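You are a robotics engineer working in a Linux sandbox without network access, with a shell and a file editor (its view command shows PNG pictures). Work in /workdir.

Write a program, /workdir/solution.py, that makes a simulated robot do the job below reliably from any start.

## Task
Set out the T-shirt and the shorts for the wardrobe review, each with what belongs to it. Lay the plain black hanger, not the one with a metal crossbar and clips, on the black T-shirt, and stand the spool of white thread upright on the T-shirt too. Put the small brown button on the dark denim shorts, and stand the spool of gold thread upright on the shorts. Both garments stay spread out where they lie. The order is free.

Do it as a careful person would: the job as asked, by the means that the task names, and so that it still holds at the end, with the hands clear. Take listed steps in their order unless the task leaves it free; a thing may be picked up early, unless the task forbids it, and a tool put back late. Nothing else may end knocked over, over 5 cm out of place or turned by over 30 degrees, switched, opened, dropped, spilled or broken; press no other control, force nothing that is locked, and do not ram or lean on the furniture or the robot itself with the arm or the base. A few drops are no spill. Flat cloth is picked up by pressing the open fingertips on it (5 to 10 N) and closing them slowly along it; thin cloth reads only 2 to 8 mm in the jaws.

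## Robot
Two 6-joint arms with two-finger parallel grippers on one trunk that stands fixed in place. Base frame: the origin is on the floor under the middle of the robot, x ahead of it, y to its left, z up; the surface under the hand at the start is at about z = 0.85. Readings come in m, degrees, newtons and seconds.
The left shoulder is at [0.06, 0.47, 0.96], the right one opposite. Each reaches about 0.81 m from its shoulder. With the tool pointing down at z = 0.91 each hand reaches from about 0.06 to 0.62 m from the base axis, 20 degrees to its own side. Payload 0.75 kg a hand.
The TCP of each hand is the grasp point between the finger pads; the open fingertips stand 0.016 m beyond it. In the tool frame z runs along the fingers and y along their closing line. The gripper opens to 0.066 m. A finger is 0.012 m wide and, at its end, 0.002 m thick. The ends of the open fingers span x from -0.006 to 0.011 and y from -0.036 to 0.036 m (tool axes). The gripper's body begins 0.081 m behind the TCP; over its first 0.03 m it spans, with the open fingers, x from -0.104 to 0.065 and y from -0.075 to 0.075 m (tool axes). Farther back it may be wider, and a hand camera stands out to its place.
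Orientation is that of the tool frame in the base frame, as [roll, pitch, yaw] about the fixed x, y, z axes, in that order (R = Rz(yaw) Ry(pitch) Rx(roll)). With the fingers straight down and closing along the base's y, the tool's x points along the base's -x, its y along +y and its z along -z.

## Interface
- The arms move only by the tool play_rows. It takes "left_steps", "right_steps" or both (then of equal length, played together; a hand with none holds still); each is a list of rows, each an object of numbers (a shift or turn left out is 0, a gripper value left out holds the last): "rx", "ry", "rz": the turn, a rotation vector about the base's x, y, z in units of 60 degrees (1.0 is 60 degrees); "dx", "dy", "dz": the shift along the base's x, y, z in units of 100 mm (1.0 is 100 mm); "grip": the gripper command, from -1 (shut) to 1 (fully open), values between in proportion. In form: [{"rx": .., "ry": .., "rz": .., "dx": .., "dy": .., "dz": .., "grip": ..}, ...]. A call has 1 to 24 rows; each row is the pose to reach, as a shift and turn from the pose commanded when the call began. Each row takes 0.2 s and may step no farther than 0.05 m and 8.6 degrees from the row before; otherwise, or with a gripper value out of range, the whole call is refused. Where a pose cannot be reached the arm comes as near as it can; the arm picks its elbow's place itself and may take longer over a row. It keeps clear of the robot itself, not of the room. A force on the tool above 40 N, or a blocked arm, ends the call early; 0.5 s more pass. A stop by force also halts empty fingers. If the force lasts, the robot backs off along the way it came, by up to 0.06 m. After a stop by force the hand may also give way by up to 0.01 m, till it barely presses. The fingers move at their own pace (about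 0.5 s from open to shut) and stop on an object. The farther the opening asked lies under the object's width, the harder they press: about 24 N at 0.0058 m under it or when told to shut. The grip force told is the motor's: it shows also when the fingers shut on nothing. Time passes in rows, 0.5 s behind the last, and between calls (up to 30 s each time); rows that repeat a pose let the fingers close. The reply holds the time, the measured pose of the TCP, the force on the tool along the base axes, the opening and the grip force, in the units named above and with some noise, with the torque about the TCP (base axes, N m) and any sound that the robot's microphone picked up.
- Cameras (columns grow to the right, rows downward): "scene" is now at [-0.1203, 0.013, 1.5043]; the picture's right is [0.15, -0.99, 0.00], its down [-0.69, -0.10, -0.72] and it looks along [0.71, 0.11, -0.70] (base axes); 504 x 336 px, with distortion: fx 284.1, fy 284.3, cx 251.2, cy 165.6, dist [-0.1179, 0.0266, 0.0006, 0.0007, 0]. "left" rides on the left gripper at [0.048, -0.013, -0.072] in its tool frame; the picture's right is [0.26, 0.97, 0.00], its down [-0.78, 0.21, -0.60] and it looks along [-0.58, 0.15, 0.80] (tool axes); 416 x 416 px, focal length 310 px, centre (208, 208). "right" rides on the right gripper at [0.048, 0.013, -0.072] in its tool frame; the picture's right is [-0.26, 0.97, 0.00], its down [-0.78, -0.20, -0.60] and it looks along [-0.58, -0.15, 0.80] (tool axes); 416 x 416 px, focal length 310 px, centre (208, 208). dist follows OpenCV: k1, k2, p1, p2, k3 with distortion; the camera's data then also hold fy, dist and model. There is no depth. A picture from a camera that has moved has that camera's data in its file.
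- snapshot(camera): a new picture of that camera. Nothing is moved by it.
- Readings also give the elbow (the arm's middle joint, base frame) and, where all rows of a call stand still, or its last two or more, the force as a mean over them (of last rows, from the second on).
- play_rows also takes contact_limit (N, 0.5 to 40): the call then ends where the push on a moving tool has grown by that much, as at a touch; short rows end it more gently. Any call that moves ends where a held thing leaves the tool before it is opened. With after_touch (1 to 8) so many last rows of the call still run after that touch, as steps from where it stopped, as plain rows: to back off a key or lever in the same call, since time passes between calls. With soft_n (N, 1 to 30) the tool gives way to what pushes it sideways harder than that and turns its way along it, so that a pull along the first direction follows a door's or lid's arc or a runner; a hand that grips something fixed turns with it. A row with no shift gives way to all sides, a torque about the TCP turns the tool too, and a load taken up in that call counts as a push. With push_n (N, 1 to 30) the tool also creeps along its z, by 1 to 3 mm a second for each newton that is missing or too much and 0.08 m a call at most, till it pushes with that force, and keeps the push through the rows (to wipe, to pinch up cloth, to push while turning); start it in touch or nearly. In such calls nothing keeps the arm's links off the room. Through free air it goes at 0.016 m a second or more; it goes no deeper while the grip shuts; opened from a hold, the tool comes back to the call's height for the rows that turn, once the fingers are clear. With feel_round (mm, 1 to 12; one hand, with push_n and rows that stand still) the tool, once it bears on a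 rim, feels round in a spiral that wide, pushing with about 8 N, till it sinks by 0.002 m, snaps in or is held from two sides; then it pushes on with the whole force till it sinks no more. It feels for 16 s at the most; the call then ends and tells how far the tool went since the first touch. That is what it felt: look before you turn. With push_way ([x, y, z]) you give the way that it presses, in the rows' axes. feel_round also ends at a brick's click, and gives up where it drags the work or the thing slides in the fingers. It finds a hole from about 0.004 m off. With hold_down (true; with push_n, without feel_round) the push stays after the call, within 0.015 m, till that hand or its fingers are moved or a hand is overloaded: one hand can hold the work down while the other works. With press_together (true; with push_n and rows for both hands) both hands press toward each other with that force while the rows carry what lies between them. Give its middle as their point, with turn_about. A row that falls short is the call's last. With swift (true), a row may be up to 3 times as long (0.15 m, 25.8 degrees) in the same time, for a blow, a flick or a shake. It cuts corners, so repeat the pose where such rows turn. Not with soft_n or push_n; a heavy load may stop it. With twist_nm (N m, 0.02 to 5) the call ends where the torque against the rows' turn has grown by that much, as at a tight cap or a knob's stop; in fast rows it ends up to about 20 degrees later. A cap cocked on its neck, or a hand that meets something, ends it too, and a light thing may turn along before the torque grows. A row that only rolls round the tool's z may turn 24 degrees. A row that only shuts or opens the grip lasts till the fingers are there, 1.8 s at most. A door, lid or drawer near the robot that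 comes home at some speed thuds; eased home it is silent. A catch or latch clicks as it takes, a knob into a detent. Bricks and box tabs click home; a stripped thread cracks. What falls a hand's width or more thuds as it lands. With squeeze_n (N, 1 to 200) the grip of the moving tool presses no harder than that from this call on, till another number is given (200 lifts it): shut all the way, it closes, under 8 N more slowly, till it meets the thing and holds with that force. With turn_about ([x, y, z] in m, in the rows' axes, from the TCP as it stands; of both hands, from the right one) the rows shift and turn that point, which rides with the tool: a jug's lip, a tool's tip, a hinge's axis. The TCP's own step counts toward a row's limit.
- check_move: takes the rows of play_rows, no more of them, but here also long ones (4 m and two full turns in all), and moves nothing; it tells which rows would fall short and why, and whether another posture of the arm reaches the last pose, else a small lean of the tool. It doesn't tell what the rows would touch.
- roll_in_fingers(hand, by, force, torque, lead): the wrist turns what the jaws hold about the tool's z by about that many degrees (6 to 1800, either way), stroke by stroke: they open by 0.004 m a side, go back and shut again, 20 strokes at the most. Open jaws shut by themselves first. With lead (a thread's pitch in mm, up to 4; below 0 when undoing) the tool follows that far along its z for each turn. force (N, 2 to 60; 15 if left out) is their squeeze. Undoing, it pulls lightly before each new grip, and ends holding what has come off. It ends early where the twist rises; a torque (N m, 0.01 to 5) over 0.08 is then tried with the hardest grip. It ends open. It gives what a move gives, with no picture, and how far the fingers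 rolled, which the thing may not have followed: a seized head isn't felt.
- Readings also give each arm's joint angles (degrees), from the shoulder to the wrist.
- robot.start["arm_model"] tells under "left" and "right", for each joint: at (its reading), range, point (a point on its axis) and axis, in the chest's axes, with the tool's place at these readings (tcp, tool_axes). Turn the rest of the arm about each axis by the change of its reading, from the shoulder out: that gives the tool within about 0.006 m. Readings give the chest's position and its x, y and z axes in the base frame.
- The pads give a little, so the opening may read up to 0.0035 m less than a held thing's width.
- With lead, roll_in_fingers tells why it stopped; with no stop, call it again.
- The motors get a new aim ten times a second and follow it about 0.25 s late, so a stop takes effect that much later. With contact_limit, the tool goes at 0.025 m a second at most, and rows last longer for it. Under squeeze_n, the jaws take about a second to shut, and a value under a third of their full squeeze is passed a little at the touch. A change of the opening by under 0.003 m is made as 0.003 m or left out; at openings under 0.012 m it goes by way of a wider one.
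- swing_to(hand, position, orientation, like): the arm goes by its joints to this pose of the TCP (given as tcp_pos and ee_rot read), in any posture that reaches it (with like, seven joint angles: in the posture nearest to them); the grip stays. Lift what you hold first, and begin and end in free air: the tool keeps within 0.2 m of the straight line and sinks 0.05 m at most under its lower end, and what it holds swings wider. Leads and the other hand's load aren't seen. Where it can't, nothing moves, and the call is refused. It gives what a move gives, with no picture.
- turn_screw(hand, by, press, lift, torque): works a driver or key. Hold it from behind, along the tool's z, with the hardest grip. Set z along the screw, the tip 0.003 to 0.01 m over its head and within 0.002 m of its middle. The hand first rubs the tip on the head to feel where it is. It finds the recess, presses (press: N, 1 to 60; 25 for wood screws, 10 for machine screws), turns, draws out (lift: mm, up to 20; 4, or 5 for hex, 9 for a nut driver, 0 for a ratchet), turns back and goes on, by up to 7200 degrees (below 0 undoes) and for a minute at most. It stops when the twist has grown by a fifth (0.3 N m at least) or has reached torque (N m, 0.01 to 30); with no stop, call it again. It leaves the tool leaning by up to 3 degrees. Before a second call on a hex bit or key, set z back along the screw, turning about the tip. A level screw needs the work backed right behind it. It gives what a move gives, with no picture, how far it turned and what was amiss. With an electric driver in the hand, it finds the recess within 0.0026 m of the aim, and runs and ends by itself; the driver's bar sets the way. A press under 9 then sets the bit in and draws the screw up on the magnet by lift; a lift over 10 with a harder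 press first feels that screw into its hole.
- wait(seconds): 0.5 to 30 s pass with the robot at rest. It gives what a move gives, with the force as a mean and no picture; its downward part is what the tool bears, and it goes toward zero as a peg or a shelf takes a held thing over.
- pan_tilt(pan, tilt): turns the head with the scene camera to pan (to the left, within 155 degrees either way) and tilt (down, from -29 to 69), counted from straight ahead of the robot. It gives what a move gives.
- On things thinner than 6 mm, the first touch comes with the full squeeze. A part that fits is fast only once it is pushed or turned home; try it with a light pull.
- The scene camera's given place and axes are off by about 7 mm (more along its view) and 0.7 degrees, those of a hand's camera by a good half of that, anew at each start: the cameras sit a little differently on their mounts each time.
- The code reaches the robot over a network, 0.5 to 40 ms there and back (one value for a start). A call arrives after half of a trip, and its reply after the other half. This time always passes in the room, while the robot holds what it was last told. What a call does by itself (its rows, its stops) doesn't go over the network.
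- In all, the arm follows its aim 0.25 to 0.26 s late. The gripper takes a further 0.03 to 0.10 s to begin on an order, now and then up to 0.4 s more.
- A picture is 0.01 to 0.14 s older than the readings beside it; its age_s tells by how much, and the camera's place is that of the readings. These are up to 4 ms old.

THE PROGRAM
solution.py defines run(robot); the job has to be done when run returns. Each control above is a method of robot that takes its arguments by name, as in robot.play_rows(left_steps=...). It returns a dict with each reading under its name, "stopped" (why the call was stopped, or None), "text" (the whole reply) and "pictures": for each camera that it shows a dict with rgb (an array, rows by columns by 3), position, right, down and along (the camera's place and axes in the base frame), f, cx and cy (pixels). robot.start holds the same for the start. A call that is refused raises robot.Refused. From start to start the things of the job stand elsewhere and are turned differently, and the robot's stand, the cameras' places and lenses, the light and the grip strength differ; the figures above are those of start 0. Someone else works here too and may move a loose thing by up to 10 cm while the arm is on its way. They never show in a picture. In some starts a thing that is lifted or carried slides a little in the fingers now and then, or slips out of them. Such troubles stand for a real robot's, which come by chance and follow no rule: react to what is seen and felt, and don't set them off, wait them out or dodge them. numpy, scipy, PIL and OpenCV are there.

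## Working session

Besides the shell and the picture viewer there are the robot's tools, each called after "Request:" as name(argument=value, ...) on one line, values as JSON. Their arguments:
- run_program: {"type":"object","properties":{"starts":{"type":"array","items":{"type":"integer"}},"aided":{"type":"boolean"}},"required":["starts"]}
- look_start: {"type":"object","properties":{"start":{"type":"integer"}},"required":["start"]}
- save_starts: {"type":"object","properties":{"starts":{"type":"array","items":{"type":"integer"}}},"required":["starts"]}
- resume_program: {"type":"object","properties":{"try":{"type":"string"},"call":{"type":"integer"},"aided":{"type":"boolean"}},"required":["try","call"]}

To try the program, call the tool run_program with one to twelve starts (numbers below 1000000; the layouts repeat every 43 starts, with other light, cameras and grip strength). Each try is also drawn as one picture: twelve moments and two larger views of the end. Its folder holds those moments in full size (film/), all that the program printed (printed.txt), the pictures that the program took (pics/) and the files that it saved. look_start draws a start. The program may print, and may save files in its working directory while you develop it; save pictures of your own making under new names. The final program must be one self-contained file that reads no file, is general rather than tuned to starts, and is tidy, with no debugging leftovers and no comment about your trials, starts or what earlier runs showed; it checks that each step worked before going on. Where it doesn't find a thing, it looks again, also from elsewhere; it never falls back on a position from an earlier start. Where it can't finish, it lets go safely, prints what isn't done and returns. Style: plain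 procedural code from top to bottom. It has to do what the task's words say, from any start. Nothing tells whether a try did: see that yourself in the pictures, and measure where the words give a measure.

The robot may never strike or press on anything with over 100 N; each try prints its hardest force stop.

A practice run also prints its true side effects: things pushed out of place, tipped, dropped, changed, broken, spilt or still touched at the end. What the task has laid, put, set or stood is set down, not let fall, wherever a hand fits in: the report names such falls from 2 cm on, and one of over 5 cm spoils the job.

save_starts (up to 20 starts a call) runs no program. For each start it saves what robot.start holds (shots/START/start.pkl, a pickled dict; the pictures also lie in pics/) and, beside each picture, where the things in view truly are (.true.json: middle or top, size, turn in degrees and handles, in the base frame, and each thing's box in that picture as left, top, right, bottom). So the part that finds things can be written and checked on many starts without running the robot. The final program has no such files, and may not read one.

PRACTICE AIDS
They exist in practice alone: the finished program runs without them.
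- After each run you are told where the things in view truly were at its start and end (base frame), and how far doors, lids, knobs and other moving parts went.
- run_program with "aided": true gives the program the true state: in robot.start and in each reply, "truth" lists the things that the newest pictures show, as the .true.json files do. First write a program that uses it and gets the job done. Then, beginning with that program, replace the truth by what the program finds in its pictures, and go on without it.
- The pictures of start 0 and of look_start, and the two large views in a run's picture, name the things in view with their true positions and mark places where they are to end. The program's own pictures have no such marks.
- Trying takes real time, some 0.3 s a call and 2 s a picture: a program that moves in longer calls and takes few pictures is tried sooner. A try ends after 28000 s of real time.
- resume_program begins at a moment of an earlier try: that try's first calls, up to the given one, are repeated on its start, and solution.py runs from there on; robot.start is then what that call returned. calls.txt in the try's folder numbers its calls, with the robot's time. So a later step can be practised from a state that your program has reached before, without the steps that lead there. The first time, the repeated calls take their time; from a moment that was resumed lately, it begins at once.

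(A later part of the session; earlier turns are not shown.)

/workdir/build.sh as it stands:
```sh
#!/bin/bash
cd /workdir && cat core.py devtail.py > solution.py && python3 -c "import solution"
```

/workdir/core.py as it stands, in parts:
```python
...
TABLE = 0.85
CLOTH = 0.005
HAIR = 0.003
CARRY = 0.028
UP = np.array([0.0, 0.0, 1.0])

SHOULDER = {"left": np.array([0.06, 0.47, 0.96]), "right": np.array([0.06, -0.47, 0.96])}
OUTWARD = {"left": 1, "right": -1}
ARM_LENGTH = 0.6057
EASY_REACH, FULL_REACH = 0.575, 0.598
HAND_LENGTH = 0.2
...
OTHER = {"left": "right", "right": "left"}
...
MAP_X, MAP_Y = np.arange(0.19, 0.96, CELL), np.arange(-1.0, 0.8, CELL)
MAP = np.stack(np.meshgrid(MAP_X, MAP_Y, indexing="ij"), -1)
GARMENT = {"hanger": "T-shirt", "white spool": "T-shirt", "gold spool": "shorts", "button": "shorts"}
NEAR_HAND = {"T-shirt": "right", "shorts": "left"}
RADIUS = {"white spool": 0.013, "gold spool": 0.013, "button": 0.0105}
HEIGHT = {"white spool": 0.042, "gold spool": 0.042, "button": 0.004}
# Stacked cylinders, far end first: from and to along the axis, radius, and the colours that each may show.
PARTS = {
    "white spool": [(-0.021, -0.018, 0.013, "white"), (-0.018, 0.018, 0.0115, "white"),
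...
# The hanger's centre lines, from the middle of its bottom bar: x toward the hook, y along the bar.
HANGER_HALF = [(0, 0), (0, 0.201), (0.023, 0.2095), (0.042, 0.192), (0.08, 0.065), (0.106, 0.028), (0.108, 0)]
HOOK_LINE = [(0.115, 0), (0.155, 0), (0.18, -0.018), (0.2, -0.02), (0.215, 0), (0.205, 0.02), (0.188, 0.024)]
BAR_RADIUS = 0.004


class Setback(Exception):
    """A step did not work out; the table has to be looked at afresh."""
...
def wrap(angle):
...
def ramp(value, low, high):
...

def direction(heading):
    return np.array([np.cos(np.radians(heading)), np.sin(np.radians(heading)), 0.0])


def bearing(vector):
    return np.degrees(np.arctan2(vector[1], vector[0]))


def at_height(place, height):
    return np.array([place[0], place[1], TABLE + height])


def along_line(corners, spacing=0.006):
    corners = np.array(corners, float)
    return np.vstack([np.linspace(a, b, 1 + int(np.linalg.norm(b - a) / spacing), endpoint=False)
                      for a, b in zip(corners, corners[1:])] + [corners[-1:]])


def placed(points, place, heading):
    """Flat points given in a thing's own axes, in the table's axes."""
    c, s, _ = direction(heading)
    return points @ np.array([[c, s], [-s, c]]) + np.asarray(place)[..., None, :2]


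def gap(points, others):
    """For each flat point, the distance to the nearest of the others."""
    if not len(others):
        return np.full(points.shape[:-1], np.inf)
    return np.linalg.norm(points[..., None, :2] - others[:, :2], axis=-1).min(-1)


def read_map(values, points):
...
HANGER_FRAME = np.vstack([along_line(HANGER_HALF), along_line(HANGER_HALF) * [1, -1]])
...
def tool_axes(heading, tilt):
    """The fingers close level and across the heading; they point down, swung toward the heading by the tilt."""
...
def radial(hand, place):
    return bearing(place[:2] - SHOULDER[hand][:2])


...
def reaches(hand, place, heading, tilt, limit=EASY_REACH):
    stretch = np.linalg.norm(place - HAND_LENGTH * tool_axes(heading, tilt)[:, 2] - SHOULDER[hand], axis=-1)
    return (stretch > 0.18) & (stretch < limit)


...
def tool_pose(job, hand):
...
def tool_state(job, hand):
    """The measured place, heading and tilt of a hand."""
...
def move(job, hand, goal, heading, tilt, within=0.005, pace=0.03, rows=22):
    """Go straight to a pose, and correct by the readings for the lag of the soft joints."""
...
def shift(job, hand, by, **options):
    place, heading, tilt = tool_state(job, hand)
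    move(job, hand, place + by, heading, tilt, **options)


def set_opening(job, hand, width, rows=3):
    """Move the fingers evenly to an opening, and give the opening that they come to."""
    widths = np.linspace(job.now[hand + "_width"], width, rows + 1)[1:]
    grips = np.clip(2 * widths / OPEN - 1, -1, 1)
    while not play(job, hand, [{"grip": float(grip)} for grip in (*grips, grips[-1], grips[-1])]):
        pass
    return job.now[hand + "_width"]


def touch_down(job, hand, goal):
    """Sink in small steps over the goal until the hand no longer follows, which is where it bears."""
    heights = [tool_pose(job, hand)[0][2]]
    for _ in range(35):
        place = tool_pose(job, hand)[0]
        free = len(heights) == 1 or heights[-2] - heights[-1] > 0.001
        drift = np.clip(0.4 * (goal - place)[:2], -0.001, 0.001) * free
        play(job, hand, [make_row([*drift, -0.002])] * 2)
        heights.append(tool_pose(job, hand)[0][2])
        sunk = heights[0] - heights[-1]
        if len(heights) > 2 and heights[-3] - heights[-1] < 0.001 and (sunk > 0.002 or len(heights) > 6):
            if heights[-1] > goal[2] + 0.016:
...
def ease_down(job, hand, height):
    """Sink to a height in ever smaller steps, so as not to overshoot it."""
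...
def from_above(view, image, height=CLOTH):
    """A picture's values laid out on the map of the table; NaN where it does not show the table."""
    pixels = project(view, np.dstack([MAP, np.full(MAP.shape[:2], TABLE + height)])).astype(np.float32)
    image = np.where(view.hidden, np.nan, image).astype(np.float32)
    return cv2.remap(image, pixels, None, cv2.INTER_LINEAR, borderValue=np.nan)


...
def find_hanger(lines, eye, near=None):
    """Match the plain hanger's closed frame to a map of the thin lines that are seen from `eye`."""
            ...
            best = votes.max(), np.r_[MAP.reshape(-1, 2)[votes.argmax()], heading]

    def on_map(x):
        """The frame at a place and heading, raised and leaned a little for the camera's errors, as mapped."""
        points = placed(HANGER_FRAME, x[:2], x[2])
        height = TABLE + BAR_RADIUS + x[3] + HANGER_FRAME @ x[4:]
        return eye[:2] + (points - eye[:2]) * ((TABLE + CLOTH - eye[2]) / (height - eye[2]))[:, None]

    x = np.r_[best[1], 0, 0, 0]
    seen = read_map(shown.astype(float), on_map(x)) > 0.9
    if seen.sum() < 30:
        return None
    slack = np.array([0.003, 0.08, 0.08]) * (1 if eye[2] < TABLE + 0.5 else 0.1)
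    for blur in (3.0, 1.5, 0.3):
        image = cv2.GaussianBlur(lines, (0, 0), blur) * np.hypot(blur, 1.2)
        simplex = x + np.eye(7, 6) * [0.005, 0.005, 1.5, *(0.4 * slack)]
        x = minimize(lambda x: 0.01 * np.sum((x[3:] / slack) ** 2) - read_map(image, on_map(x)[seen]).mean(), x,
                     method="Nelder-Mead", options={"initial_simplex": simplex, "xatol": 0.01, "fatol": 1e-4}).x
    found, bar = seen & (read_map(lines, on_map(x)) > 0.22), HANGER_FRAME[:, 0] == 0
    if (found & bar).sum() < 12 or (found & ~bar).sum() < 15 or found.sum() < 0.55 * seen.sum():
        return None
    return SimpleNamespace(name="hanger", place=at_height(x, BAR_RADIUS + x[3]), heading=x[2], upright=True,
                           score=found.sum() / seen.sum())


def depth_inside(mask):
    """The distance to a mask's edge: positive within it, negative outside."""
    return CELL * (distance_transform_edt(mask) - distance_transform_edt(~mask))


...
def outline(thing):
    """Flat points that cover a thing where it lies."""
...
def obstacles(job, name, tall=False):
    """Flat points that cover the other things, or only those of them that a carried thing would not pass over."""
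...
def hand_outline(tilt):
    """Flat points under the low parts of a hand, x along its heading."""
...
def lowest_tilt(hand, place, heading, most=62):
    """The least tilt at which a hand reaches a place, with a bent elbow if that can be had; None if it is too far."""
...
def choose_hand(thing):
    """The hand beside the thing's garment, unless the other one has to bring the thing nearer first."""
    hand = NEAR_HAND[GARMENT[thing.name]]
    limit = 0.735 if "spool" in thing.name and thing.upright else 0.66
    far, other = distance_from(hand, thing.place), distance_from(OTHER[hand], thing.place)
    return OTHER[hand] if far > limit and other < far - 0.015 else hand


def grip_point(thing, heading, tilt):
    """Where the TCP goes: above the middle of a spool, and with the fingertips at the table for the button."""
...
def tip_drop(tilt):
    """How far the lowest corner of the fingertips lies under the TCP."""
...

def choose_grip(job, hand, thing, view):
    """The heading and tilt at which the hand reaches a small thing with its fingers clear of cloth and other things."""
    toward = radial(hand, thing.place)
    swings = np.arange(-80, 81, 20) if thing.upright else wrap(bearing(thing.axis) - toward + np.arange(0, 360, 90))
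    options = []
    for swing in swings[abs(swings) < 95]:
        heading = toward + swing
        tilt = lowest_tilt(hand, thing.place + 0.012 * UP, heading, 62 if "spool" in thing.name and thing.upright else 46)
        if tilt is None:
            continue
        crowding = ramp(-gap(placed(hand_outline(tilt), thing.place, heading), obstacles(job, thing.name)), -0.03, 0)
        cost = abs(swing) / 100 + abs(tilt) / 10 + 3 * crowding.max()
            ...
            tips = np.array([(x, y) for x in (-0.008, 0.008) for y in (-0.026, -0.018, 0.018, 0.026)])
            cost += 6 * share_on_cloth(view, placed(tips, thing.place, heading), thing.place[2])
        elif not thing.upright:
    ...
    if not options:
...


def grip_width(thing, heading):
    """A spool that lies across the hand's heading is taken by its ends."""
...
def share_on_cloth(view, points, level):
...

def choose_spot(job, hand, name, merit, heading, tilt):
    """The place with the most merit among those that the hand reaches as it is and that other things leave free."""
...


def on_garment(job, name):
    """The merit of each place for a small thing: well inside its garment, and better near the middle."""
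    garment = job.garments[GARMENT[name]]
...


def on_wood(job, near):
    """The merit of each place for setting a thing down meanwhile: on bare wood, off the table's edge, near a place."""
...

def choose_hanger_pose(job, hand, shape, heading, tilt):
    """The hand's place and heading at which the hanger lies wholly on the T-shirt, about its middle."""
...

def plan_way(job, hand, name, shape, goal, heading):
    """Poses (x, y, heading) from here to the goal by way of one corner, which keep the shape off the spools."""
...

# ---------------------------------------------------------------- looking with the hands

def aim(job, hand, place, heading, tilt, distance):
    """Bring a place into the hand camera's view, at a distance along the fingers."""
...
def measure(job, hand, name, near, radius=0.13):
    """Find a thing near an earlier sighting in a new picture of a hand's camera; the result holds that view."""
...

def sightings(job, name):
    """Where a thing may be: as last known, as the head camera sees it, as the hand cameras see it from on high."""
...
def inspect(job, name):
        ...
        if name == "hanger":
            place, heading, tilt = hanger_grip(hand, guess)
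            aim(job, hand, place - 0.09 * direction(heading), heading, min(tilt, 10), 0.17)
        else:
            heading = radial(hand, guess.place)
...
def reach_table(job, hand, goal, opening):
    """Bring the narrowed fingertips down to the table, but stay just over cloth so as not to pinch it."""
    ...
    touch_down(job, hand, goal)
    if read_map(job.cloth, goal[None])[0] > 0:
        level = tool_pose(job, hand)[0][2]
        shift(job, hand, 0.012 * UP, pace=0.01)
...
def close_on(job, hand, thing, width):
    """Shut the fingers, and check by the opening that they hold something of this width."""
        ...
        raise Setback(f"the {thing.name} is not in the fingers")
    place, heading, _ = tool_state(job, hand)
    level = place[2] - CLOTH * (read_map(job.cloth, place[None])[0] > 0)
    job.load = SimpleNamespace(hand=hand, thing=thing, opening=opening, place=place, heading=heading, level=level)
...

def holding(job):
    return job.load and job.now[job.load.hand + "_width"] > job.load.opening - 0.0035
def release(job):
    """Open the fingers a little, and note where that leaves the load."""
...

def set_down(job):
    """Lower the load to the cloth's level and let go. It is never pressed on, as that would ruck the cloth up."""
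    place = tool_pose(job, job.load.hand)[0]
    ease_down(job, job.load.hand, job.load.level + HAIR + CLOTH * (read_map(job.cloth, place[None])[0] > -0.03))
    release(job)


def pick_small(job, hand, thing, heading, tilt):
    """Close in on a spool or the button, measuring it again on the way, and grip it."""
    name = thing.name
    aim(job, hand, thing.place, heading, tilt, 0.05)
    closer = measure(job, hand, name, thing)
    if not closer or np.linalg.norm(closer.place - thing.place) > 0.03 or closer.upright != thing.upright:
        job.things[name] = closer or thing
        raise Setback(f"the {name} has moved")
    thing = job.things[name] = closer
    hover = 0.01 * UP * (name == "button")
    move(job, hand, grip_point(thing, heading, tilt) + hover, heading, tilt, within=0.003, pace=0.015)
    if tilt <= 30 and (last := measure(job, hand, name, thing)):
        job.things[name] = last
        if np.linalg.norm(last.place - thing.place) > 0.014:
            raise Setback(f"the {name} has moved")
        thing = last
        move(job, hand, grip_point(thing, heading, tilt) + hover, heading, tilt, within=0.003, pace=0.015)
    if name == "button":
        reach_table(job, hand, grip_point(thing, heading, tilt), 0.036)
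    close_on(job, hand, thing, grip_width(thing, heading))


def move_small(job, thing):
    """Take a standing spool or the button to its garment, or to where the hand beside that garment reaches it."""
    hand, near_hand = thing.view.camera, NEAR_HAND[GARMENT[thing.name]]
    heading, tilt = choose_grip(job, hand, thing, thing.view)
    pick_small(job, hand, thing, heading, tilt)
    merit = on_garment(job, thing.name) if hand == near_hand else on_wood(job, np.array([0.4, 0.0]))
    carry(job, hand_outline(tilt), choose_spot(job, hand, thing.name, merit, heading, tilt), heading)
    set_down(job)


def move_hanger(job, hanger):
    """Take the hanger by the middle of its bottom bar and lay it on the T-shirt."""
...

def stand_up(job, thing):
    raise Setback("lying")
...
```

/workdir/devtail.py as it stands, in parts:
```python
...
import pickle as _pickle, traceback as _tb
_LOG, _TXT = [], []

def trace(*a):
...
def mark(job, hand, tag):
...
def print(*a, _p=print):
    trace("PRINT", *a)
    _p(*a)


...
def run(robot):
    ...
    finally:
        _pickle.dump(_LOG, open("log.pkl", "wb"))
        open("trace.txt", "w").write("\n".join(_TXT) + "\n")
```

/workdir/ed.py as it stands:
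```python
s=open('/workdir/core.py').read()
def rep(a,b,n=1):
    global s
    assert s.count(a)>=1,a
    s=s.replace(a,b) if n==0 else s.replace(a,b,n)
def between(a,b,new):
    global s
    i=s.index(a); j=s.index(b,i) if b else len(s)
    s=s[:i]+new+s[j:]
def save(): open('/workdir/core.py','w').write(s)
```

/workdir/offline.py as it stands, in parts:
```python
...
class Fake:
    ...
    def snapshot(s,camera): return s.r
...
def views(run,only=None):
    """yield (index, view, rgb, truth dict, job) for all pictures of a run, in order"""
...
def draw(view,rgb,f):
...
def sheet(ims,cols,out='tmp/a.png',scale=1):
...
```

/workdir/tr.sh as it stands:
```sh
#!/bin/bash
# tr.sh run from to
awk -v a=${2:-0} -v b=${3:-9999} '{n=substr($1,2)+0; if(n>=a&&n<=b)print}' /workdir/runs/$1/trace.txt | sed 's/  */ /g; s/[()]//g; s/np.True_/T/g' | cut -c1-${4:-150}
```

View /workdir/tmp/a.png

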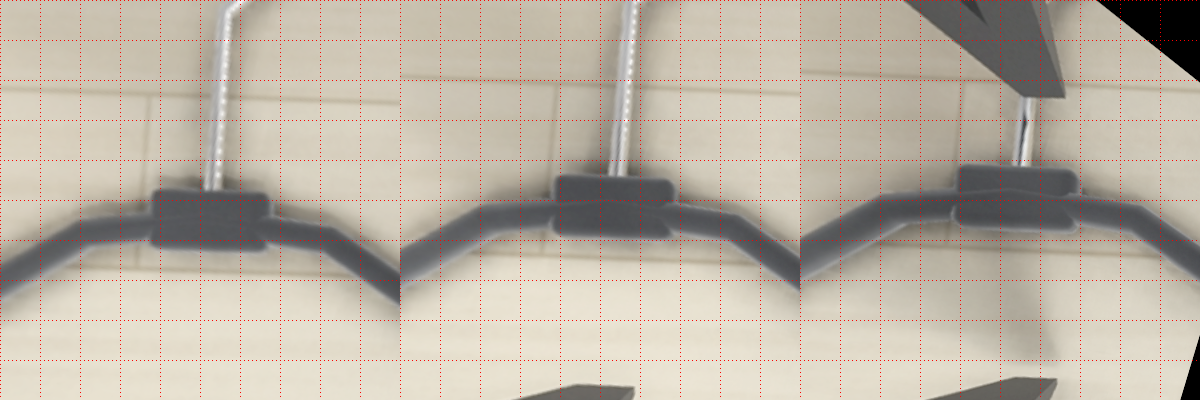

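```bash
cd /workdir && cat > exp1.py <<'EOF'

def _run(robot):
    job = SimpleNamespace(robot=robot, now=robot.start, parked=set())
    hand = "right"
    job.now = robot.wait(seconds=0.5)
    out = []
    def tr():
        T = {t["name"]: t for t in robot.snapshot(camera=hand)["truth"]}
        g = T["T-shirt hanger"]
        out.append((round(job.now["time"]), g["tilt"], (1000 * (g["centre"] - tool_pose(job, hand)[0])).round().tolist(), g["foot_top_z"], job.now[hand + "_width"]))
    _, heading, tilt = tool_state(job, hand)
    goal = np.array([0.4665, -0.1265, 0.867])
    move(job, hand, goal + 0.012 * UP, heading, tilt, within=0.003, pace=0.015)
    set_opening(job, hand, 0.036)
    touch_down(job, hand, goal)
    tr()
    set_opening(job, hand, 0, rows=6)
    tr()
    shift(job, hand, 0.07 * UP, pace=0.015)
    tr()
    job.now = robot.wait(seconds=10)
    tr()
    for i in range(8):
        shift(job, hand, np.array([0, 0.07, 0]) * (-1) ** (i + 1), within=0.015, pace=0.02)
    tr()
    print(out)
EOF
cat core.py devtail.py exp1.py > solution.py
```

```text
(no output)
```

Request:
resume_program(try="012_start6", call=17, aided=true)

```text
start 6: the program ran to its end; ended at 79 s after 33 calls; force stops 0; side effects: tee hanger is still touched; picture: runs/013_start6/film.png
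truly, at the start (base frame, m): T-shirt hanger middle [0.466, -0.11, 0.854], turned -90.0 degrees; black T-shirt middle [0.548, -0.57, 0.852], its own corners (two of the hem, then the upper outer ends) [[0.26, -0.335, 0.852], [0.26, -0.805, 0.852], [0.728, -0.88, 0.851], [0.728, -0.261, 0.851]], the middle of its top edge [0.812, -0.57, 0.852], 100% lying open; thread spool middle [0.643, -0.168, 0.871], turned -57.0 degrees; button middle [0.352, 0.14, 0.852], turned -114.0 degrees; denim shorts middle [0.649, 0.25, 0.853], its own corners (two of the hem, then the upper outer ends) [[0.463, 0.513, 0.852], [0.463, -0.013, 0.852], [0.837, 0.051, 0.855], [0.837, 0.448, 0.859]], the middle of its top edge [0.837, 0.25, 0.852], 100% lying open; gold topstitching thread middle [0.328, 0.236, 0.871], turned -107.0 degrees
truly, at the end (base frame, m): T-shirt hanger middle [0.469, -0.111, 0.942], turned -90.0 degrees; black T-shirt middle [0.548, -0.57, 0.852], its own corners (two of the hem, then the upper outer ends) [[0.26, -0.335, 0.852], [0.26, -0.805, 0.852], [0.728, -0.88, 0.851], [0.728, -0.261, 0.851]], the middle of its top edge [0.812, -0.57, 0.852], 100% lying open; button middle [0.352, 0.14, 0.852], turned -114.0 degrees; denim shorts middle [0.649, 0.25, 0.853], its own corners (two of the hem, then the upper outer ends) [[0.463, 0.513, 0.852], [0.463, -0.013, 0.852], [0.837, 0.051, 0.855], [0.837, 0.448, 0.859]], the middle of its top edge [0.837, 0.25, 0.852], 100% lying open; gold topstitching thread middle [0.328, 0.236, 0.871], turned -107.0 degrees
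[(49, 90, [-2.0, 17.0, -15.0], [0.85, 0.858], 0.0366), (51, 90, [-0.0, 15.0, -14.0], [0.85, 0.858], 0.0154), (54, 88, [-0.0, 16.0, -14.0], [0.912, 0.926], 0.0153), (65, 88, [-1.0, 16.0, -14.0], [0.914, 0.933], 0.0153), (79, 86, [0.0, 16.0, -14.0], [0.925, 0.959], 0.0153)]
```

```bash
cd /workdir && cp core.py tmp/core_v2.py && cat > /tmp/e1.py <<'EOF'
import sys; sys.path.insert(0,'/workdir')
from ed import *
rep("ARM_LENGTH = 0.6057\n","")
rep("HANGER_HALF = [(0, 0), (0, 0.201), (0.023, 0.2095), (0.042, 0.192), (0.08, 0.065), (0.106, 0.028), (0.108, 0)]",
    "HANGER_HALF = [(0, 0), (0, 0.201), (0.023, 0.2095), (0.042, 0.192), (0.08, 0.065), (0.104, 0.03), (0.108, 0)]")
rep("BAR_RADIUS = 0.004\n","BAR_RADIUS = 0.004\nNECK, NECK_WIDTH = 0.108, 0.017\n")
between("def direction(heading):","def along_line", '''def direction(heading):
    angle = np.radians(heading)
    return np.stack([np.cos(angle), np.sin(angle), np.zeros_like(angle)], -1)


def bearing(vector):
    return np.degrees(np.arctan2(vector[..., 1], vector[..., 0]))


def at_height(place, height):
    return np.insert(np.asarray(place, float)[..., :2], 2, TABLE + height, axis=-1)


''')
between("def placed(points","def gap(", '''def placed(points, place, heading):
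    """Flat points given in a thing's own axes, in the table's axes; for one pose or for many."""
    ahead, left = direction(heading)[..., None, :2], direction(heading + 90)[..., None, :2]
    return np.asarray(place)[..., None, :2] + points[:, :1] * ahead + points[:, 1:2] * left


''')
rep("return bearing(place[:2] - SHOULDER[hand][:2])","return bearing(place[..., :2] - SHOULDER[hand][:2])")
rep("    stretch = np.linalg.norm(place - HAND_LENGTH * tool_axes(heading, tilt)[:, 2] - SHOULDER[hand], axis=-1)\n",
    "    fingers = np.sin(np.radians(tilt)) * direction(heading) - np.cos(np.radians(tilt)) * UP\n"
    "    stretch = np.linalg.norm(place - HAND_LENGTH * fingers - SHOULDER[hand], axis=-1)\n")
rep("np.dstack([MAP, np.full(MAP.shape[:2], TABLE + height)])","at_height(MAP, height)")
rep("""    x = np.r_[best[1], 0, 0, 0]
""","""    level = 0 if near is None else near.level
    x = np.r_[best[1], 0, 0, 0]
""")
rep("height = TABLE + BAR_RADIUS + x[3] + HANGER_FRAME @ x[4:]","height = TABLE + BAR_RADIUS + level + x[3] + (HANGER_FRAME - [NECK, 0]) @ x[4:]")
rep("    if seen.sum() < 30:\n","    if seen.sum() < 20:\n")
between("    if (found & bar).sum() < 12","def depth_inside",'''    if (found & ~bar).sum() < 15 or found.sum() < 0.55 * seen.sum() or (near is None and (found & bar).sum() < 12):
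        return None
    return SimpleNamespace(name="hanger", place=at_height(x, BAR_RADIUS + level + x[3]), heading=x[2], upright=True,
                           level=level + x[3], score=found.sum() / seen.sum())


''')
save()
EOF
python3 /tmp/e1.py && cat > t8.py <<'EOF'
import offline as O, core as C, numpy as np, cv2, sys
from types import SimpleNamespace as NS
ims=[]
for run in sys.argv[1:]:
  near=None
  for i,v,rgb,T,job in O.views(run):
    if v.camera=='scene': continue
    if near is None: near=NS(place=np.array(T['T-shirt hanger']['centre'])-[0.1075,0,0],heading=0,level=0)
    f=C.find_hanger(C.from_above(v,v.lines),v.position,near)
    print(i,f and ((f.place+C.NECK*C.direction(f.heading)).round(4),round(f.heading,1),round(f.score,2)), C.tool_pose(job,'right')[0])
    ims.append(O.draw(v,rgb,f))
    if len(ims)==6: break
O.sheet(ims,3,scale=0.9)
EOF
python3 t8.py 012_start6; ls runs/013_start6; python3 - <<'EOF'
import pickle
L=pickle.load(open('/workdir/runs/013_start6/log.pkl','rb')); print([ (i,l[0]) for i,l in enumerate(L) if l[0]=='snapshot'])
EOF
```

```text
11 (array([ 0.4549, -0.1156,  0.8519]), np.float64(-1.9), np.float64(1.0)) [ 0.3502 -0.2281  1.0348]
13 (array([ 0.462 , -0.1122,  0.8546]), np.float64(-1.7), np.float64(0.93)) [ 0.4536 -0.1423  0.9497]
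15 (array([ 0.4649, -0.113 ,  0.854 ]), np.float64(-2.1), np.float64(1.0)) [ 0.458  -0.1332  0.9087]
17 (array([ 0.4676, -0.1134,  0.854 ]), np.float64(-3.2), np.float64(0.84)) [ 0.4555 -0.1227  0.8753]
calls.txt
film
film.png
log.pkl
pics
printed.txt
solution.py
trace.txt
[(15, 'snapshot'), (17, 'snapshot'), (20, 'snapshot'), (22, 'snapshot'), (33, 'snapshot')]
```

```bash
cd /workdir && cat > /tmp/e2.py <<'EOF'
import sys; sys.path.insert(0,'/workdir')
from ed import *
rep("CARRY = 0.028\n","")
rep('HEIGHT = {"white spool": 0.042, "gold spool": 0.042, "button": 0.004}\n',
    'HEIGHT = {"white spool": 0.042, "gold spool": 0.042, "button": 0.004}\nCARRY = {"hanger": 0.038, "white spool": 0.028, "gold spool": 0.028, "button": 0.028}\n')
rep('''    hand = NEAR_HAND[GARMENT[thing.name]]
    limit = 0.735''','''    hand = NEAR_HAND[GARMENT[thing.name]]
    if thing.name == "hanger":
        return hand if hanger_tilt(hand, thing) is not None else OTHER[hand]
    limit = 0.735''')
between("def choose_spot(","def on_garment",'''def choose_spot(job, merit, turns):
    """The pose (x, y, swing) within reach at which the load lies best, with the other things clear of it and the hand.

    The swing is the hand's heading as counted from the line out of its shoulder; it may change by one of the turns.
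    """
    load, others = job.load, obstacles(job, job.load.thing.name)
    options = []
    for turn in turns:
        spots = MAP[::3, ::3].reshape(-1, 2)
        headings = radial(load.hand, spots) + load.swing + turn
        near = reaches(load.hand, at_height(spots, 0.053), headings, load.tilt)
        best = np.argsort(-read_map(merit, spots) - 9 * near)[:800]
        spots, headings = spots[best], headings[best]
        worth = read_map(merit, placed(load.shape, spots, headings)).min(-1)
        room = gap(placed(np.vstack([load.shape, hand_outline(load.tilt)]), spots, headings), others).min(-1)
        score = worth + 2 * np.minimum(room, 0.08) - abs(turn) / 5000
        options.append((score.max(), *spots[score.argmax()], load.swing + turn))
    return np.array(max(options)[1:])


''')
rep('"""The merit of each place for a small thing: well inside','"""The merit of each place for a thing: well inside')
between("def choose_hanger_pose","# ---------------------------------------------------------------- looking with the hands",'''def plan_way(job, goal):
    """Poses (x, y, swing) from here to the goal by way of one corner, which keep the load and hand off the spools."""
    load, start = job.load, tool_pose(job, job.load.hand)[0]
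    ends, shape = np.array([[*start[:2], load.swing], goal]), np.vstack([load.shape, hand_outline(load.tilt)])
    others, ticks = obstacles(job, load.thing.name, tall=True), np.arange(-0.18, 0.181, 0.03)
    options = []
    for dx, dy, turn in product(ticks, ticks, (0, -15, 15, -30, 30) if load.thing.name == "hanger" else (0,)):
        corner = ends.mean(0) + [dx, dy, turn]
        poses = np.vstack([np.linspace(ends[0], corner, 10), np.linspace(corner, ends[1], 10)])
        headings = radial(load.hand, poses) + poses[:, 2]
        room = np.minimum(gap(placed(shape, poses, headings), others).min(-1), poses[:, 0] - MAP_X[0])
        length = np.linalg.norm(np.diff(poses, axis=0) * [1, 1, 0.002], axis=-1).sum()
        cost = length + 3 * np.sum(ramp(-room, -0.07, 0) ** 2) + 0.01 * np.hypot(dx, dy)
        cost += 10 * (not reaches(load.hand, at_height(corner, start[2] - TABLE), headings[10], load.tilt, FULL_REACH))
        options.append((cost, *corner))
    corners = np.array([ends[0], min(options)[1:], ends[1]])
    return np.vstack([np.linspace(a, b, 2 + int(np.linalg.norm((b - a) * [1, 1, 0.003]) / 0.09))[1:]
                      for a, b in zip(corners, corners[1:])])


def neck_of(hanger):
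    return hanger.place + NECK * direction(hanger.heading)


def along_bar(hand, hanger):
    """The heading along the hanger's bar that leads away from the hand's shoulder."""
    return min((hanger.heading + 90, hanger.heading - 90), key=lambda h: abs(wrap(h - radial(hand, neck_of(hanger)))))


def hanger_tilt(hand, hanger):
    return lowest_tilt(hand, neck_of(hanger) + 0.04 * UP, along_bar(hand, hanger), 46)


def hanger_grip(hand, hanger):
    """The hand's place, heading and tilt for the flat block beside the hook's stem; a round bar would roll in the grip."""
    heading, tilt = along_bar(hand, hanger), hanger_tilt(hand, hanger)
    if tilt is None:
        raise Setback("the hanger is out of reach")
    beside = 0.0125 + 0.009 * np.sin(np.radians(tilt))
    return neck_of(hanger) - beside * direction(heading) + (tip_drop(tilt) - BAR_RADIUS) * UP, heading, tilt


''')
rep('''            place, heading, tilt = hanger_grip(hand, guess)
            aim(job, hand, place - 0.09 * direction(heading), heading, min(tilt, 10), 0.17)
''','''            heading = along_bar(hand, guess)
            aim(job, hand, (guess.place + neck_of(guess)) / 2 - 0.09 * direction(heading), heading, 5, 0.17)
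''')
rep('''def sightings(job, name):''','''def measure_again(job, hand, thing, tolerance, needed=True):
    """Measure a thing from nearer by; it has to be about where it was."""
    closer = measure(job, hand, thing.name, thing)
    if needed and not closer:
        raise Setback(f"the {thing.name} is not seen where it was")
    closer = job.things[thing.name] = closer or thing
    if closer.upright != thing.upright or np.linalg.norm(outline(closer) - outline(thing), axis=-1).max() > tolerance:
        raise Setback(f"the {thing.name} is not where it was")
    return closer


def sightings(job, name):''')
between("    place, heading, _ = tool_state(job, hand)\n    level = place[2]","def holding(job)",'''    place, heading, tilt = tool_state(job, hand)
    job.load = SimpleNamespace(hand=hand, thing=thing, opening=opening, place=place, heading=heading, tilt=tilt,
                               swing=wrap(heading - radial(hand, place)), level=place[2] - CLOTH * over_cloth(job, place),
                               shape=placed(outline(thing)[::3] - place[:2], (0, 0), -heading))


def over_cloth(job, place, margin=0.0):
    return read_map(job.cloth, place[None])[0] > -margin


def carry(job, merit, turns=(0,)):
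    """Lift the load just clear of the table, and take it over the best place for it."""
    load = job.load
    height = load.level + CARRY[load.thing.name] - TABLE
    move(job, load.hand, at_height(load.place, height), load.heading, load.tilt, within=0.006, pace=0.015)
    for pose in plan_way(job, choose_spot(job, merit, turns)):
        move(job, load.hand, at_height(pose, height), radial(load.hand, pose) + pose[2], load.tilt, within=0.012, pace=0.02)
        trace("    leg", tool_pose(job, load.hand)[0], job.now[load.hand + "_width"], job.now[load.hand + "_joint angles"])
        if not holding(job):
            raise Setback(f"the {load.thing.name} has slipped out")
    mark(job, load.hand, "carried")


''')
rep("    if read_map(job.cloth, goal[None])[0] > 0:\n","    if over_cloth(job, goal):\n")
between("def set_down(job):","def stand_up",'''def set_down(job):
    """Lower the load and let go: on wood where it is felt to bear, on cloth at the cloth's level, so as not to ruck it."""
    load, place = job.load, tool_pose(job, job.load.hand)[0]
    if over_cloth(job, place, 0.03):
        ease_down(job, load.hand, load.level + CLOTH + HAIR * (1 + abs(load.tilt) / 25))
    else:
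        touch_down(job, load.hand, np.r_[place[:2], load.level + 0.004])
    release(job)


def deliver(job, direct, turns=(0,)):
    """Set the load down on its garment, or else on the wood where the hand beside that garment reaches it easily."""
    thing = job.load.thing
    near_hand = NEAR_HAND[GARMENT[thing.name]]
    if direct and job.load.hand == near_hand:
        carry(job, on_garment(job, thing.name), turns)
    else:
        carry(job, on_wood(job, SHOULDER[near_hand] + 0.5 * direction(radial(near_hand, thing.place))))
    set_down(job)


def pick_small(job, hand, thing, heading, tilt):
    """Close in on a spool or the button, measuring it again on the way, and grip it."""
    aim(job, hand, thing.place, heading, tilt, 0.05)
    thing = measure_again(job, hand, thing, 0.03)
    hover = 0.01 * UP * (thing.name == "button")
    move(job, hand, grip_point(thing, heading, tilt) + hover, heading, tilt, within=0.003, pace=0.015)
    if tilt <= 30:
        thing = measure_again(job, hand, thing, 0.014, needed=False)
        move(job, hand, grip_point(thing, heading, tilt) + hover, heading, tilt, within=0.003, pace=0.015)
    if thing.name == "button":
        reach_table(job, hand, grip_point(thing, heading, tilt), 0.036)
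    close_on(job, hand, thing, grip_width(thing, heading))


def move_small(job, thing):
    """Move a standing spool or the button. A hand that leans far is unsure of its height, so it keeps off the cloth."""
    heading, tilt = choose_grip(job, thing.view.camera, thing)
    pick_small(job, thing.view.camera, thing, heading, tilt)
    deliver(job, direct=tilt <= 30)


def move_hanger(job, hanger):
    """Move the hanger. The fingertips come down on either side of its neck, and are seen to be there before they shut."""
    hand = hanger.view.camera
    aim(job, hand, *hanger_grip(hand, hanger), 0.05)
    hanger = measure_again(job, hand, hanger, 0.035)
    for _ in range(4):
        place, heading, tilt = hanger_grip(hand, hanger)
        move(job, hand, place + 0.012 * UP, heading, tilt, within=0.002, pace=0.015)
        reach_table(job, hand, place, 0.044)
        hanger = measure_again(job, hand, hanger, 0.035)
        miss = hanger_grip(hand, hanger)[0] - tool_pose(job, hand)[0]
        trace("   miss", (miss @ direction(heading)).round(4), miss.round(4), tilt)
        if abs(miss @ direction(heading)) < 0.0035 and np.linalg.norm(miss[:2]) < 0.008:
            close_on(job, hand, hanger, NECK_WIDTH)
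            return deliver(job, direct=True, turns=range(-60, 61, 10))
    raise Setback("the fingers do not get to the hanger's neck")


''')
rep("def choose_grip(job, hand, thing, view):","def choose_grip(job, hand, thing):")
rep("cost += 6 * share_on_cloth(view, placed","cost += 6 * share_on_cloth(thing.view, placed")
save()
EOF
python3 /tmp/e2.py && ./build.sh && grep -n "CARRY" core.py
```

```text
38:CARRY = {"hanger": 0.038, "white spool": 0.028, "gold spool": 0.028, "button": 0.028}
843:    height = load.level + CARRY[load.thing.name] - TABLE
```

Request:
run_program(starts=[1,3,6,8], aided=true)

```text
start 1: the program ran to its end; ended at 857 s after 593 calls; force stops 0; side effects: none; picture: runs/014_start1/film.png
truly, at the start (base frame, m): T-shirt hanger middle [0.466, -0.01, 0.854], turned -90.0 degrees; black T-shirt middle [0.548, -0.47, 0.852], its own corners (two of the hem, then the upper outer ends) [[0.26, -0.235, 0.852], [0.26, -0.705, 0.852], [0.727, -0.78, 0.851], [0.728, -0.161, 0.851]], the middle of its top edge [0.812, -0.47, 0.852], 100% lying open; thread spool middle [0.658, -0.055, 0.871], turned -38.0 degrees; button middle [0.418, 0.287, 0.852], turned -98.0 degrees; denim shorts middle [0.649, 0.35, 0.853], its own corners (two of the hem, then the upper outer ends) [[0.463, 0.613, 0.852], [0.463, 0.087, 0.852], [0.837, 0.151, 0.855], [0.837, 0.547, 0.859]], the middle of its top edge [0.838, 0.35, 0.852], 100% lying open; gold topstitching thread middle [0.259, 0.459, 0.871], turned 5.0 degrees
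truly, at the end (base frame, m): T-shirt hanger middle [0.462, -0.014, 0.854], turned -93.0 degrees; black T-shirt middle [0.548, -0.47, 0.852], its own corners (two of the hem, then the upper outer ends) [[0.26, -0.235, 0.852], [0.26, -0.705, 0.852], [0.727, -0.78, 0.851], [0.728, -0.161, 0.851]], the middle of its top edge [0.812, -0.47, 0.852], 100% lying open; thread spool middle [0.53, -0.436, 0.875], turned -69.0 degrees; denim shorts middle [0.649, 0.35, 0.853], its own corners (two of the hem, then the upper outer ends) [[0.463, 0.613, 0.852], [0.463, 0.086, 0.852], [0.837, 0.15, 0.853], [0.837, 0.549, 0.857]], the middle of its top edge [0.838, 0.35, 0.852], 100% lying open; gold topstitching thread middle [0.612, 0.427, 0.876], turned 7.0 degrees
Setback with the hanger: the hanger is not seen where it was
Setback with the hanger: the hanger is not seen where it was
Setback with the hanger: the hanger is not seen where it was
Setback with the hanger: the hanger is not seen where it was
Setback with the hanger: the hanger is not seen where it was
Setback with the hanger: the hanger is not seen where it was
Setback with the hanger: the hanger is not seen where it was
Setback with the hanger: the hanger is not where it was
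Setback with the hanger: the hanger is not where it was
Setback with the hanger: the hanger is not where it was
Setback with the hanger: the hanger is not where it was
Setback with the hanger: the hanger is not seen where it was
Setback with the hanger: the hanger is not where it was
Setback with the hanger: the hanger is not where it was
Setback with the hanger: the hanger is not seen where it was
Setback with the hanger: the hanger is not where it was
Setback with the hanger: the hanger is not seen where it was
Setback with the hanger: the hanger is not where it was
Setback with the hanger: the hanger is not where it was
Setback with the hanger: the hanger is not seen where it was
Setback with the hanger: the hanger is not seen where it was
Not done: hanger

start 3: the program ran to its end; ended at 696 s after 520 calls; force stops 0; side effects: thread white tipped; picture: runs/014_start3/film.png
truly, at the start (base frame, m): T-shirt hanger middle [0.466, -0.06, 0.854], turned -90.0 degrees; black T-shirt middle [0.548, -0.52, 0.852], its own corners (two of the hem, then the upper outer ends) [[0.26, -0.285, 0.852], [0.26, -0.755, 0.852], [0.728, -0.83, 0.851], [0.728, -0.211, 0.851]], the middle of its top edge [0.812, -0.52, 0.852], 100% lying open; thread spool middle [0.702, -0.116, 0.871], turned -119.0 degrees; button middle [0.298, 0.391, 0.852], turned -5.0 degrees; denim shorts middle [0.649, 0.3, 0.853], its own corners (two of the hem, then the upper outer ends) [[0.463, 0.563, 0.852], [0.463, 0.037, 0.852], [0.837, 0.101, 0.855], [0.837, 0.498, 0.859]], the middle of its top edge [0.837, 0.3, 0.852], 100% lying open; gold topstitching thread middle [0.378, 0.396, 0.871], turned 100.0 degrees
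truly, at the end (base frame, m): T-shirt hanger middle [0.457, -0.069, 0.854], turned -101.0 degrees; black T-shirt middle [0.548, -0.52, 0.852], its own corners (two of the hem, then the upper outer ends) [[0.26, -0.285, 0.852], [0.26, -0.755, 0.852], [0.728, -0.83, 0.851], [0.728, -0.211, 0.851]], the middle of its top edge [0.812, -0.52, 0.852], 100% lying open; thread spool middle [0.686, -0.071, 0.863], turned -104.0 degrees; button middle [0.548, 0.212, 0.857], turned -14.0 degrees; denim shorts middle [0.649, 0.3, 0.853], its own corners (two of the hem, then the upper outer ends) [[0.463, 0.564, 0.852], [0.463, 0.037, 0.852], [0.837, 0.1, 0.853], [0.837, 0.499, 0.856]], the middle of its top edge [0.837, 0.3, 0.852], 100% lying open; gold topstitching thread middle [0.611, 0.404, 0.876], turned 103.0 degrees
Setback with the hanger: the hanger is not seen where it was
Setback with the hanger: the hanger is not seen where it was
Setback with the hanger: the hanger is not seen where it was
Setback with the hanger: the hanger is not seen where it was
Setback with the hanger: the hanger is not seen where it was
Setback with the hanger: the hanger is not seen where it was
Setback with the hanger: the hanger is not seen where it was
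Setback with the white spool: the white spool is not where it was
Setback with the white spool: something is in the way under the hand
While getting clear: something is in the way under the hand
Setback with the white spool: lying
Setback with the white spool: lying
Setback with the white spool: lying
Setback with the white spool: lying
Setback with the white spool: lying
Setback with the hanger: the hanger is not where it was
Setback with the hanger: the hanger is out of reach
Setback with the hanger: the hanger is not seen where it was
Setback with the hanger: the hanger is not seen where it was
Setback with the hanger: the hanger is not seen where it was
Setback with the hanger: the hanger is not where it was
Setback with the hanger: the hanger is out of reach
Setback with the white spool: lying
Setback with the white spool: lying
Setback with the white spool: lying
Setback with the white spool: lying
Setback with the white spool: lying
Setback with the white spool: lying
Setback with the white spool: lying
Setback with the hanger: the hanger is not seen where it was
Setback with the hanger: the hanger is not where it was
Setback with the hanger: the hanger is out of reach
Setback with the hanger: the hanger is not where it was
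Setback with the hanger: the hanger is not where it was
Setback with the hanger: the hanger is not where it was
Setback with the hanger: the hanger is not seen where it was
Setback with the white spool: lying
Setback with the white spool: lying
Setback with the white spool: lying
Setback with the white spool: lying
Setback with the white spool: lying
Setback with the white spool: lying
Setback with the white spool: lying
Not done: hanger, white spool

start 6: the program ran to its end; ended at 248 s after 189 calls; force stops 0; side effects: none; picture: runs/014_start6/film.png
truly, at the start (base frame, m): T-shirt hanger middle [0.466, -0.11, 0.854], turned -90.0 degrees; black T-shirt middle [0.548, -0.57, 0.852], its own corners (two of the hem, then the upper outer ends) [[0.26, -0.335, 0.852], [0.26, -0.805, 0.852], [0.728, -0.88, 0.851], [0.728, -0.261, 0.851]], the middle of its top edge [0.812, -0.57, 0.852], 100% lying open; thread spool middle [0.643, -0.168, 0.871], turned -57.0 degrees; button middle [0.352, 0.14, 0.852], turned -114.0 degrees; denim shorts middle [0.649, 0.25, 0.853], its own corners (two of the hem, then the upper outer ends) [[0.463, 0.513, 0.852], [0.463, -0.013, 0.852], [0.837, 0.051, 0.855], [0.837, 0.448, 0.859]], the middle of its top edge [0.837, 0.25, 0.852], 100% lying open; gold topstitching thread middle [0.328, 0.236, 0.871], turned -107.0 degrees
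truly, at the end (base frame, m): T-shirt hanger middle [0.567, -0.601, 0.858], turned -135.0 degrees; black T-shirt middle [0.548, -0.57, 0.852], its own corners (two of the hem, then the upper outer ends) [[0.26, -0.335, 0.852], [0.26, -0.805, 0.852], [0.728, -0.88, 0.851], [0.728, -0.261, 0.851]], the middle of its top edge [0.812, -0.57, 0.852], 100% lying open; thread spool middle [0.405, -0.442, 0.875], turned -77.0 degrees; button middle [0.521, 0.168, 0.857], turned -107.0 degrees; denim shorts middle [0.649, 0.25, 0.853], its own corners (two of the hem, then the upper outer ends) [[0.463, 0.514, 0.852], [0.463, -0.013, 0.852], [0.837, 0.05, 0.853], [0.837, 0.449, 0.857]], the middle of its top edge [0.837, 0.25, 0.852], 100% lying open; gold topstitching thread middle [0.596, 0.343, 0.876], turned -83.0 degrees
Setback with the hanger: the hanger is not seen where it was
Setback with the button: the button is not where it was
Done.

start 8: the program ran to its end; ended at 832 s after 658 calls; force stops 0; side effects: none; picture: runs/014_start8/film.png
truly, at the start (base frame, m): T-shirt hanger middle [0.466, -0.01, 0.854], turned -90.0 degrees; black T-shirt middle [0.548, -0.47, 0.852], its own corners (two of the hem, then the upper outer ends) [[0.26, -0.235, 0.852], [0.26, -0.705, 0.852], [0.728, -0.78, 0.851], [0.728, -0.161, 0.851]], the middle of its top edge [0.812, -0.47, 0.852], 100% lying open; thread spool middle [0.635, 0.058, 0.871], turned 75.0 degrees; button middle [0.409, 0.386, 0.852], turned -48.0 degrees; denim shorts middle [0.649, 0.35, 0.853], its own corners (two of the hem, then the upper outer ends) [[0.463, 0.613, 0.852], [0.463, 0.087, 0.852], [0.837, 0.151, 0.855], [0.837, 0.548, 0.859]], the middle of its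 top edge [0.837, 0.35, 0.852], 100% lying open; gold topstitching thread middle [0.28, 0.323, 0.871], turned -5.0 degrees
truly, at the end (base frame, m): T-shirt hanger middle [0.389, -0.037, 0.854], turned -84.0 degrees; black T-shirt middle [0.548, -0.47, 0.852], its own corners (two of the hem, then the upper outer ends) [[0.26, -0.236, 0.852], [0.26, -0.705, 0.852], [0.728, -0.78, 0.851], [0.728, -0.161, 0.851]], the middle of its top edge [0.812, -0.47, 0.852], 100% lying open; thread spool middle [0.574, -0.486, 0.875], turned -8.0 degrees; button middle [0.571, 0.248, 0.857], turned -53.0 degrees; denim shorts middle [0.649, 0.35, 0.853], its own corners (two of the hem, then the upper outer ends) [[0.463, 0.614, 0.852], [0.463, 0.087, 0.852], [0.837, 0.15, 0.853], [0.837, 0.549, 0.857]], the middle of its top edge [0.837, 0.35, 0.852], 100% lying open; gold topstitching thread middle [0.613, 0.452, 0.876], turned 32.0 degrees
Setback with the hanger: the hanger is not where it was
Setback with the hanger: the hanger is not seen where it was
Setback with the hanger: the hanger is not seen where it was
Setback with the hanger: the hanger is not seen where it was
Setback with the hanger: the hanger is not seen where it was
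Setback with the hanger: the hanger is not seen where it was
Setback with the hanger: the hanger is not seen where it was
Setback with the white spool: the white spool is not in the fingers
Setback with the white spool: the white spool is not in the fingers
Setback with the white spool: the white spool is not in the fingers
Setback with the white spool: the white spool is not in the fingers
Setback with the white spool: something is in the way under the hand
Setback with the hanger: the hanger is not seen where it was
Setback with the hanger: the hanger is not seen where it was
Setback with the hanger: the hanger is not where it was
Setback with the hanger: the hanger is not seen where it was
Setback with the hanger: the hanger is not seen where it was
Setback with the hanger: the hanger is not seen where it was
Setback with the hanger: the hanger is not seen where it was
Setback with the hanger: the hanger is not seen where it was
Setback with the hanger: the hanger is not seen where it was
Setback with the hanger: the hanger is not where it was
Setback with the hanger: the hanger is not seen where it was
Setback with the hanger: the hanger is not seen where it was
Setback with the hanger: the hanger is not seen where it was
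Setback with the hanger: the hanger is not seen where it was
Not done: hanger
```

```bash
cd /workdir && python3 - <<'EOF'
s=open('devtail.py').read()
s=s.replace('''    trace("PRINT", *a)
    _p(*a)
''','''    trace("PRINT", *a)
    _OUT.append(" ".join(map(str, a)).replace("Setback with the ", "").replace("the ", ""))
''').replace("_LOG, _TXT = [], []","_LOG, _TXT, _OUT, _print = [], [], [], print")
s=s.replace('''        _pickle.dump(''','''        _print(" | ".join(f"{t} x{_OUT.count(t)}" for t in dict.fromkeys(_OUT)))
        _pickle.dump(''')
open('devtail.py','w').write(s)
EOF
./tr.sh 014_start1 10 60 130 | head -22; python3 - <<'EOF'
import pickle
L=pickle.load(open('/workdir/runs/014_start1/log.pkl','rb')); print([i for i,l in enumerate(L) if l[0]=='snapshot'][:16])
EOF
```

```text
[12] seen hanger [ 0.3534, -0.0245, 0.8522], 2.3, 1.0 1.0
[14] seen hanger [ 0.3592, -0.0185, 0.8517], 3.9, 1.0 1.0
[28] seen hanger None 1.0
[28] PRINT Setback with the hanger: the hanger is not seen where it was
[35] seen hanger [ 0.3524, -0.0245, 0.8505], 2.4, 1.0 1.0
[38] seen hanger [ 0.3601, -0.0177, 0.8501], 4.4, 1.0 1.0
[47] seen hanger None 1.0
[47] PRINT Setback with the hanger: the hanger is not seen where it was
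[54] seen hanger [ 0.3521, -0.0236, 0.8493], 2.4, 1.0 1.0
[57] seen hanger [ 0.3602, -0.0167, 0.849 ], 4.4, 1.0 1.0
[6, 8, 11, 13, 27, 34, 37, 46, 53, 56, 65, 72, 75, 85, 92, 95]
```

```bash
cd /workdir && python3 pics.py tmp/a.png 3 0.9 014_start1:11,13,27 014_start3:27 014_start6:27 014_start8:45
```

```text
(no output)
```

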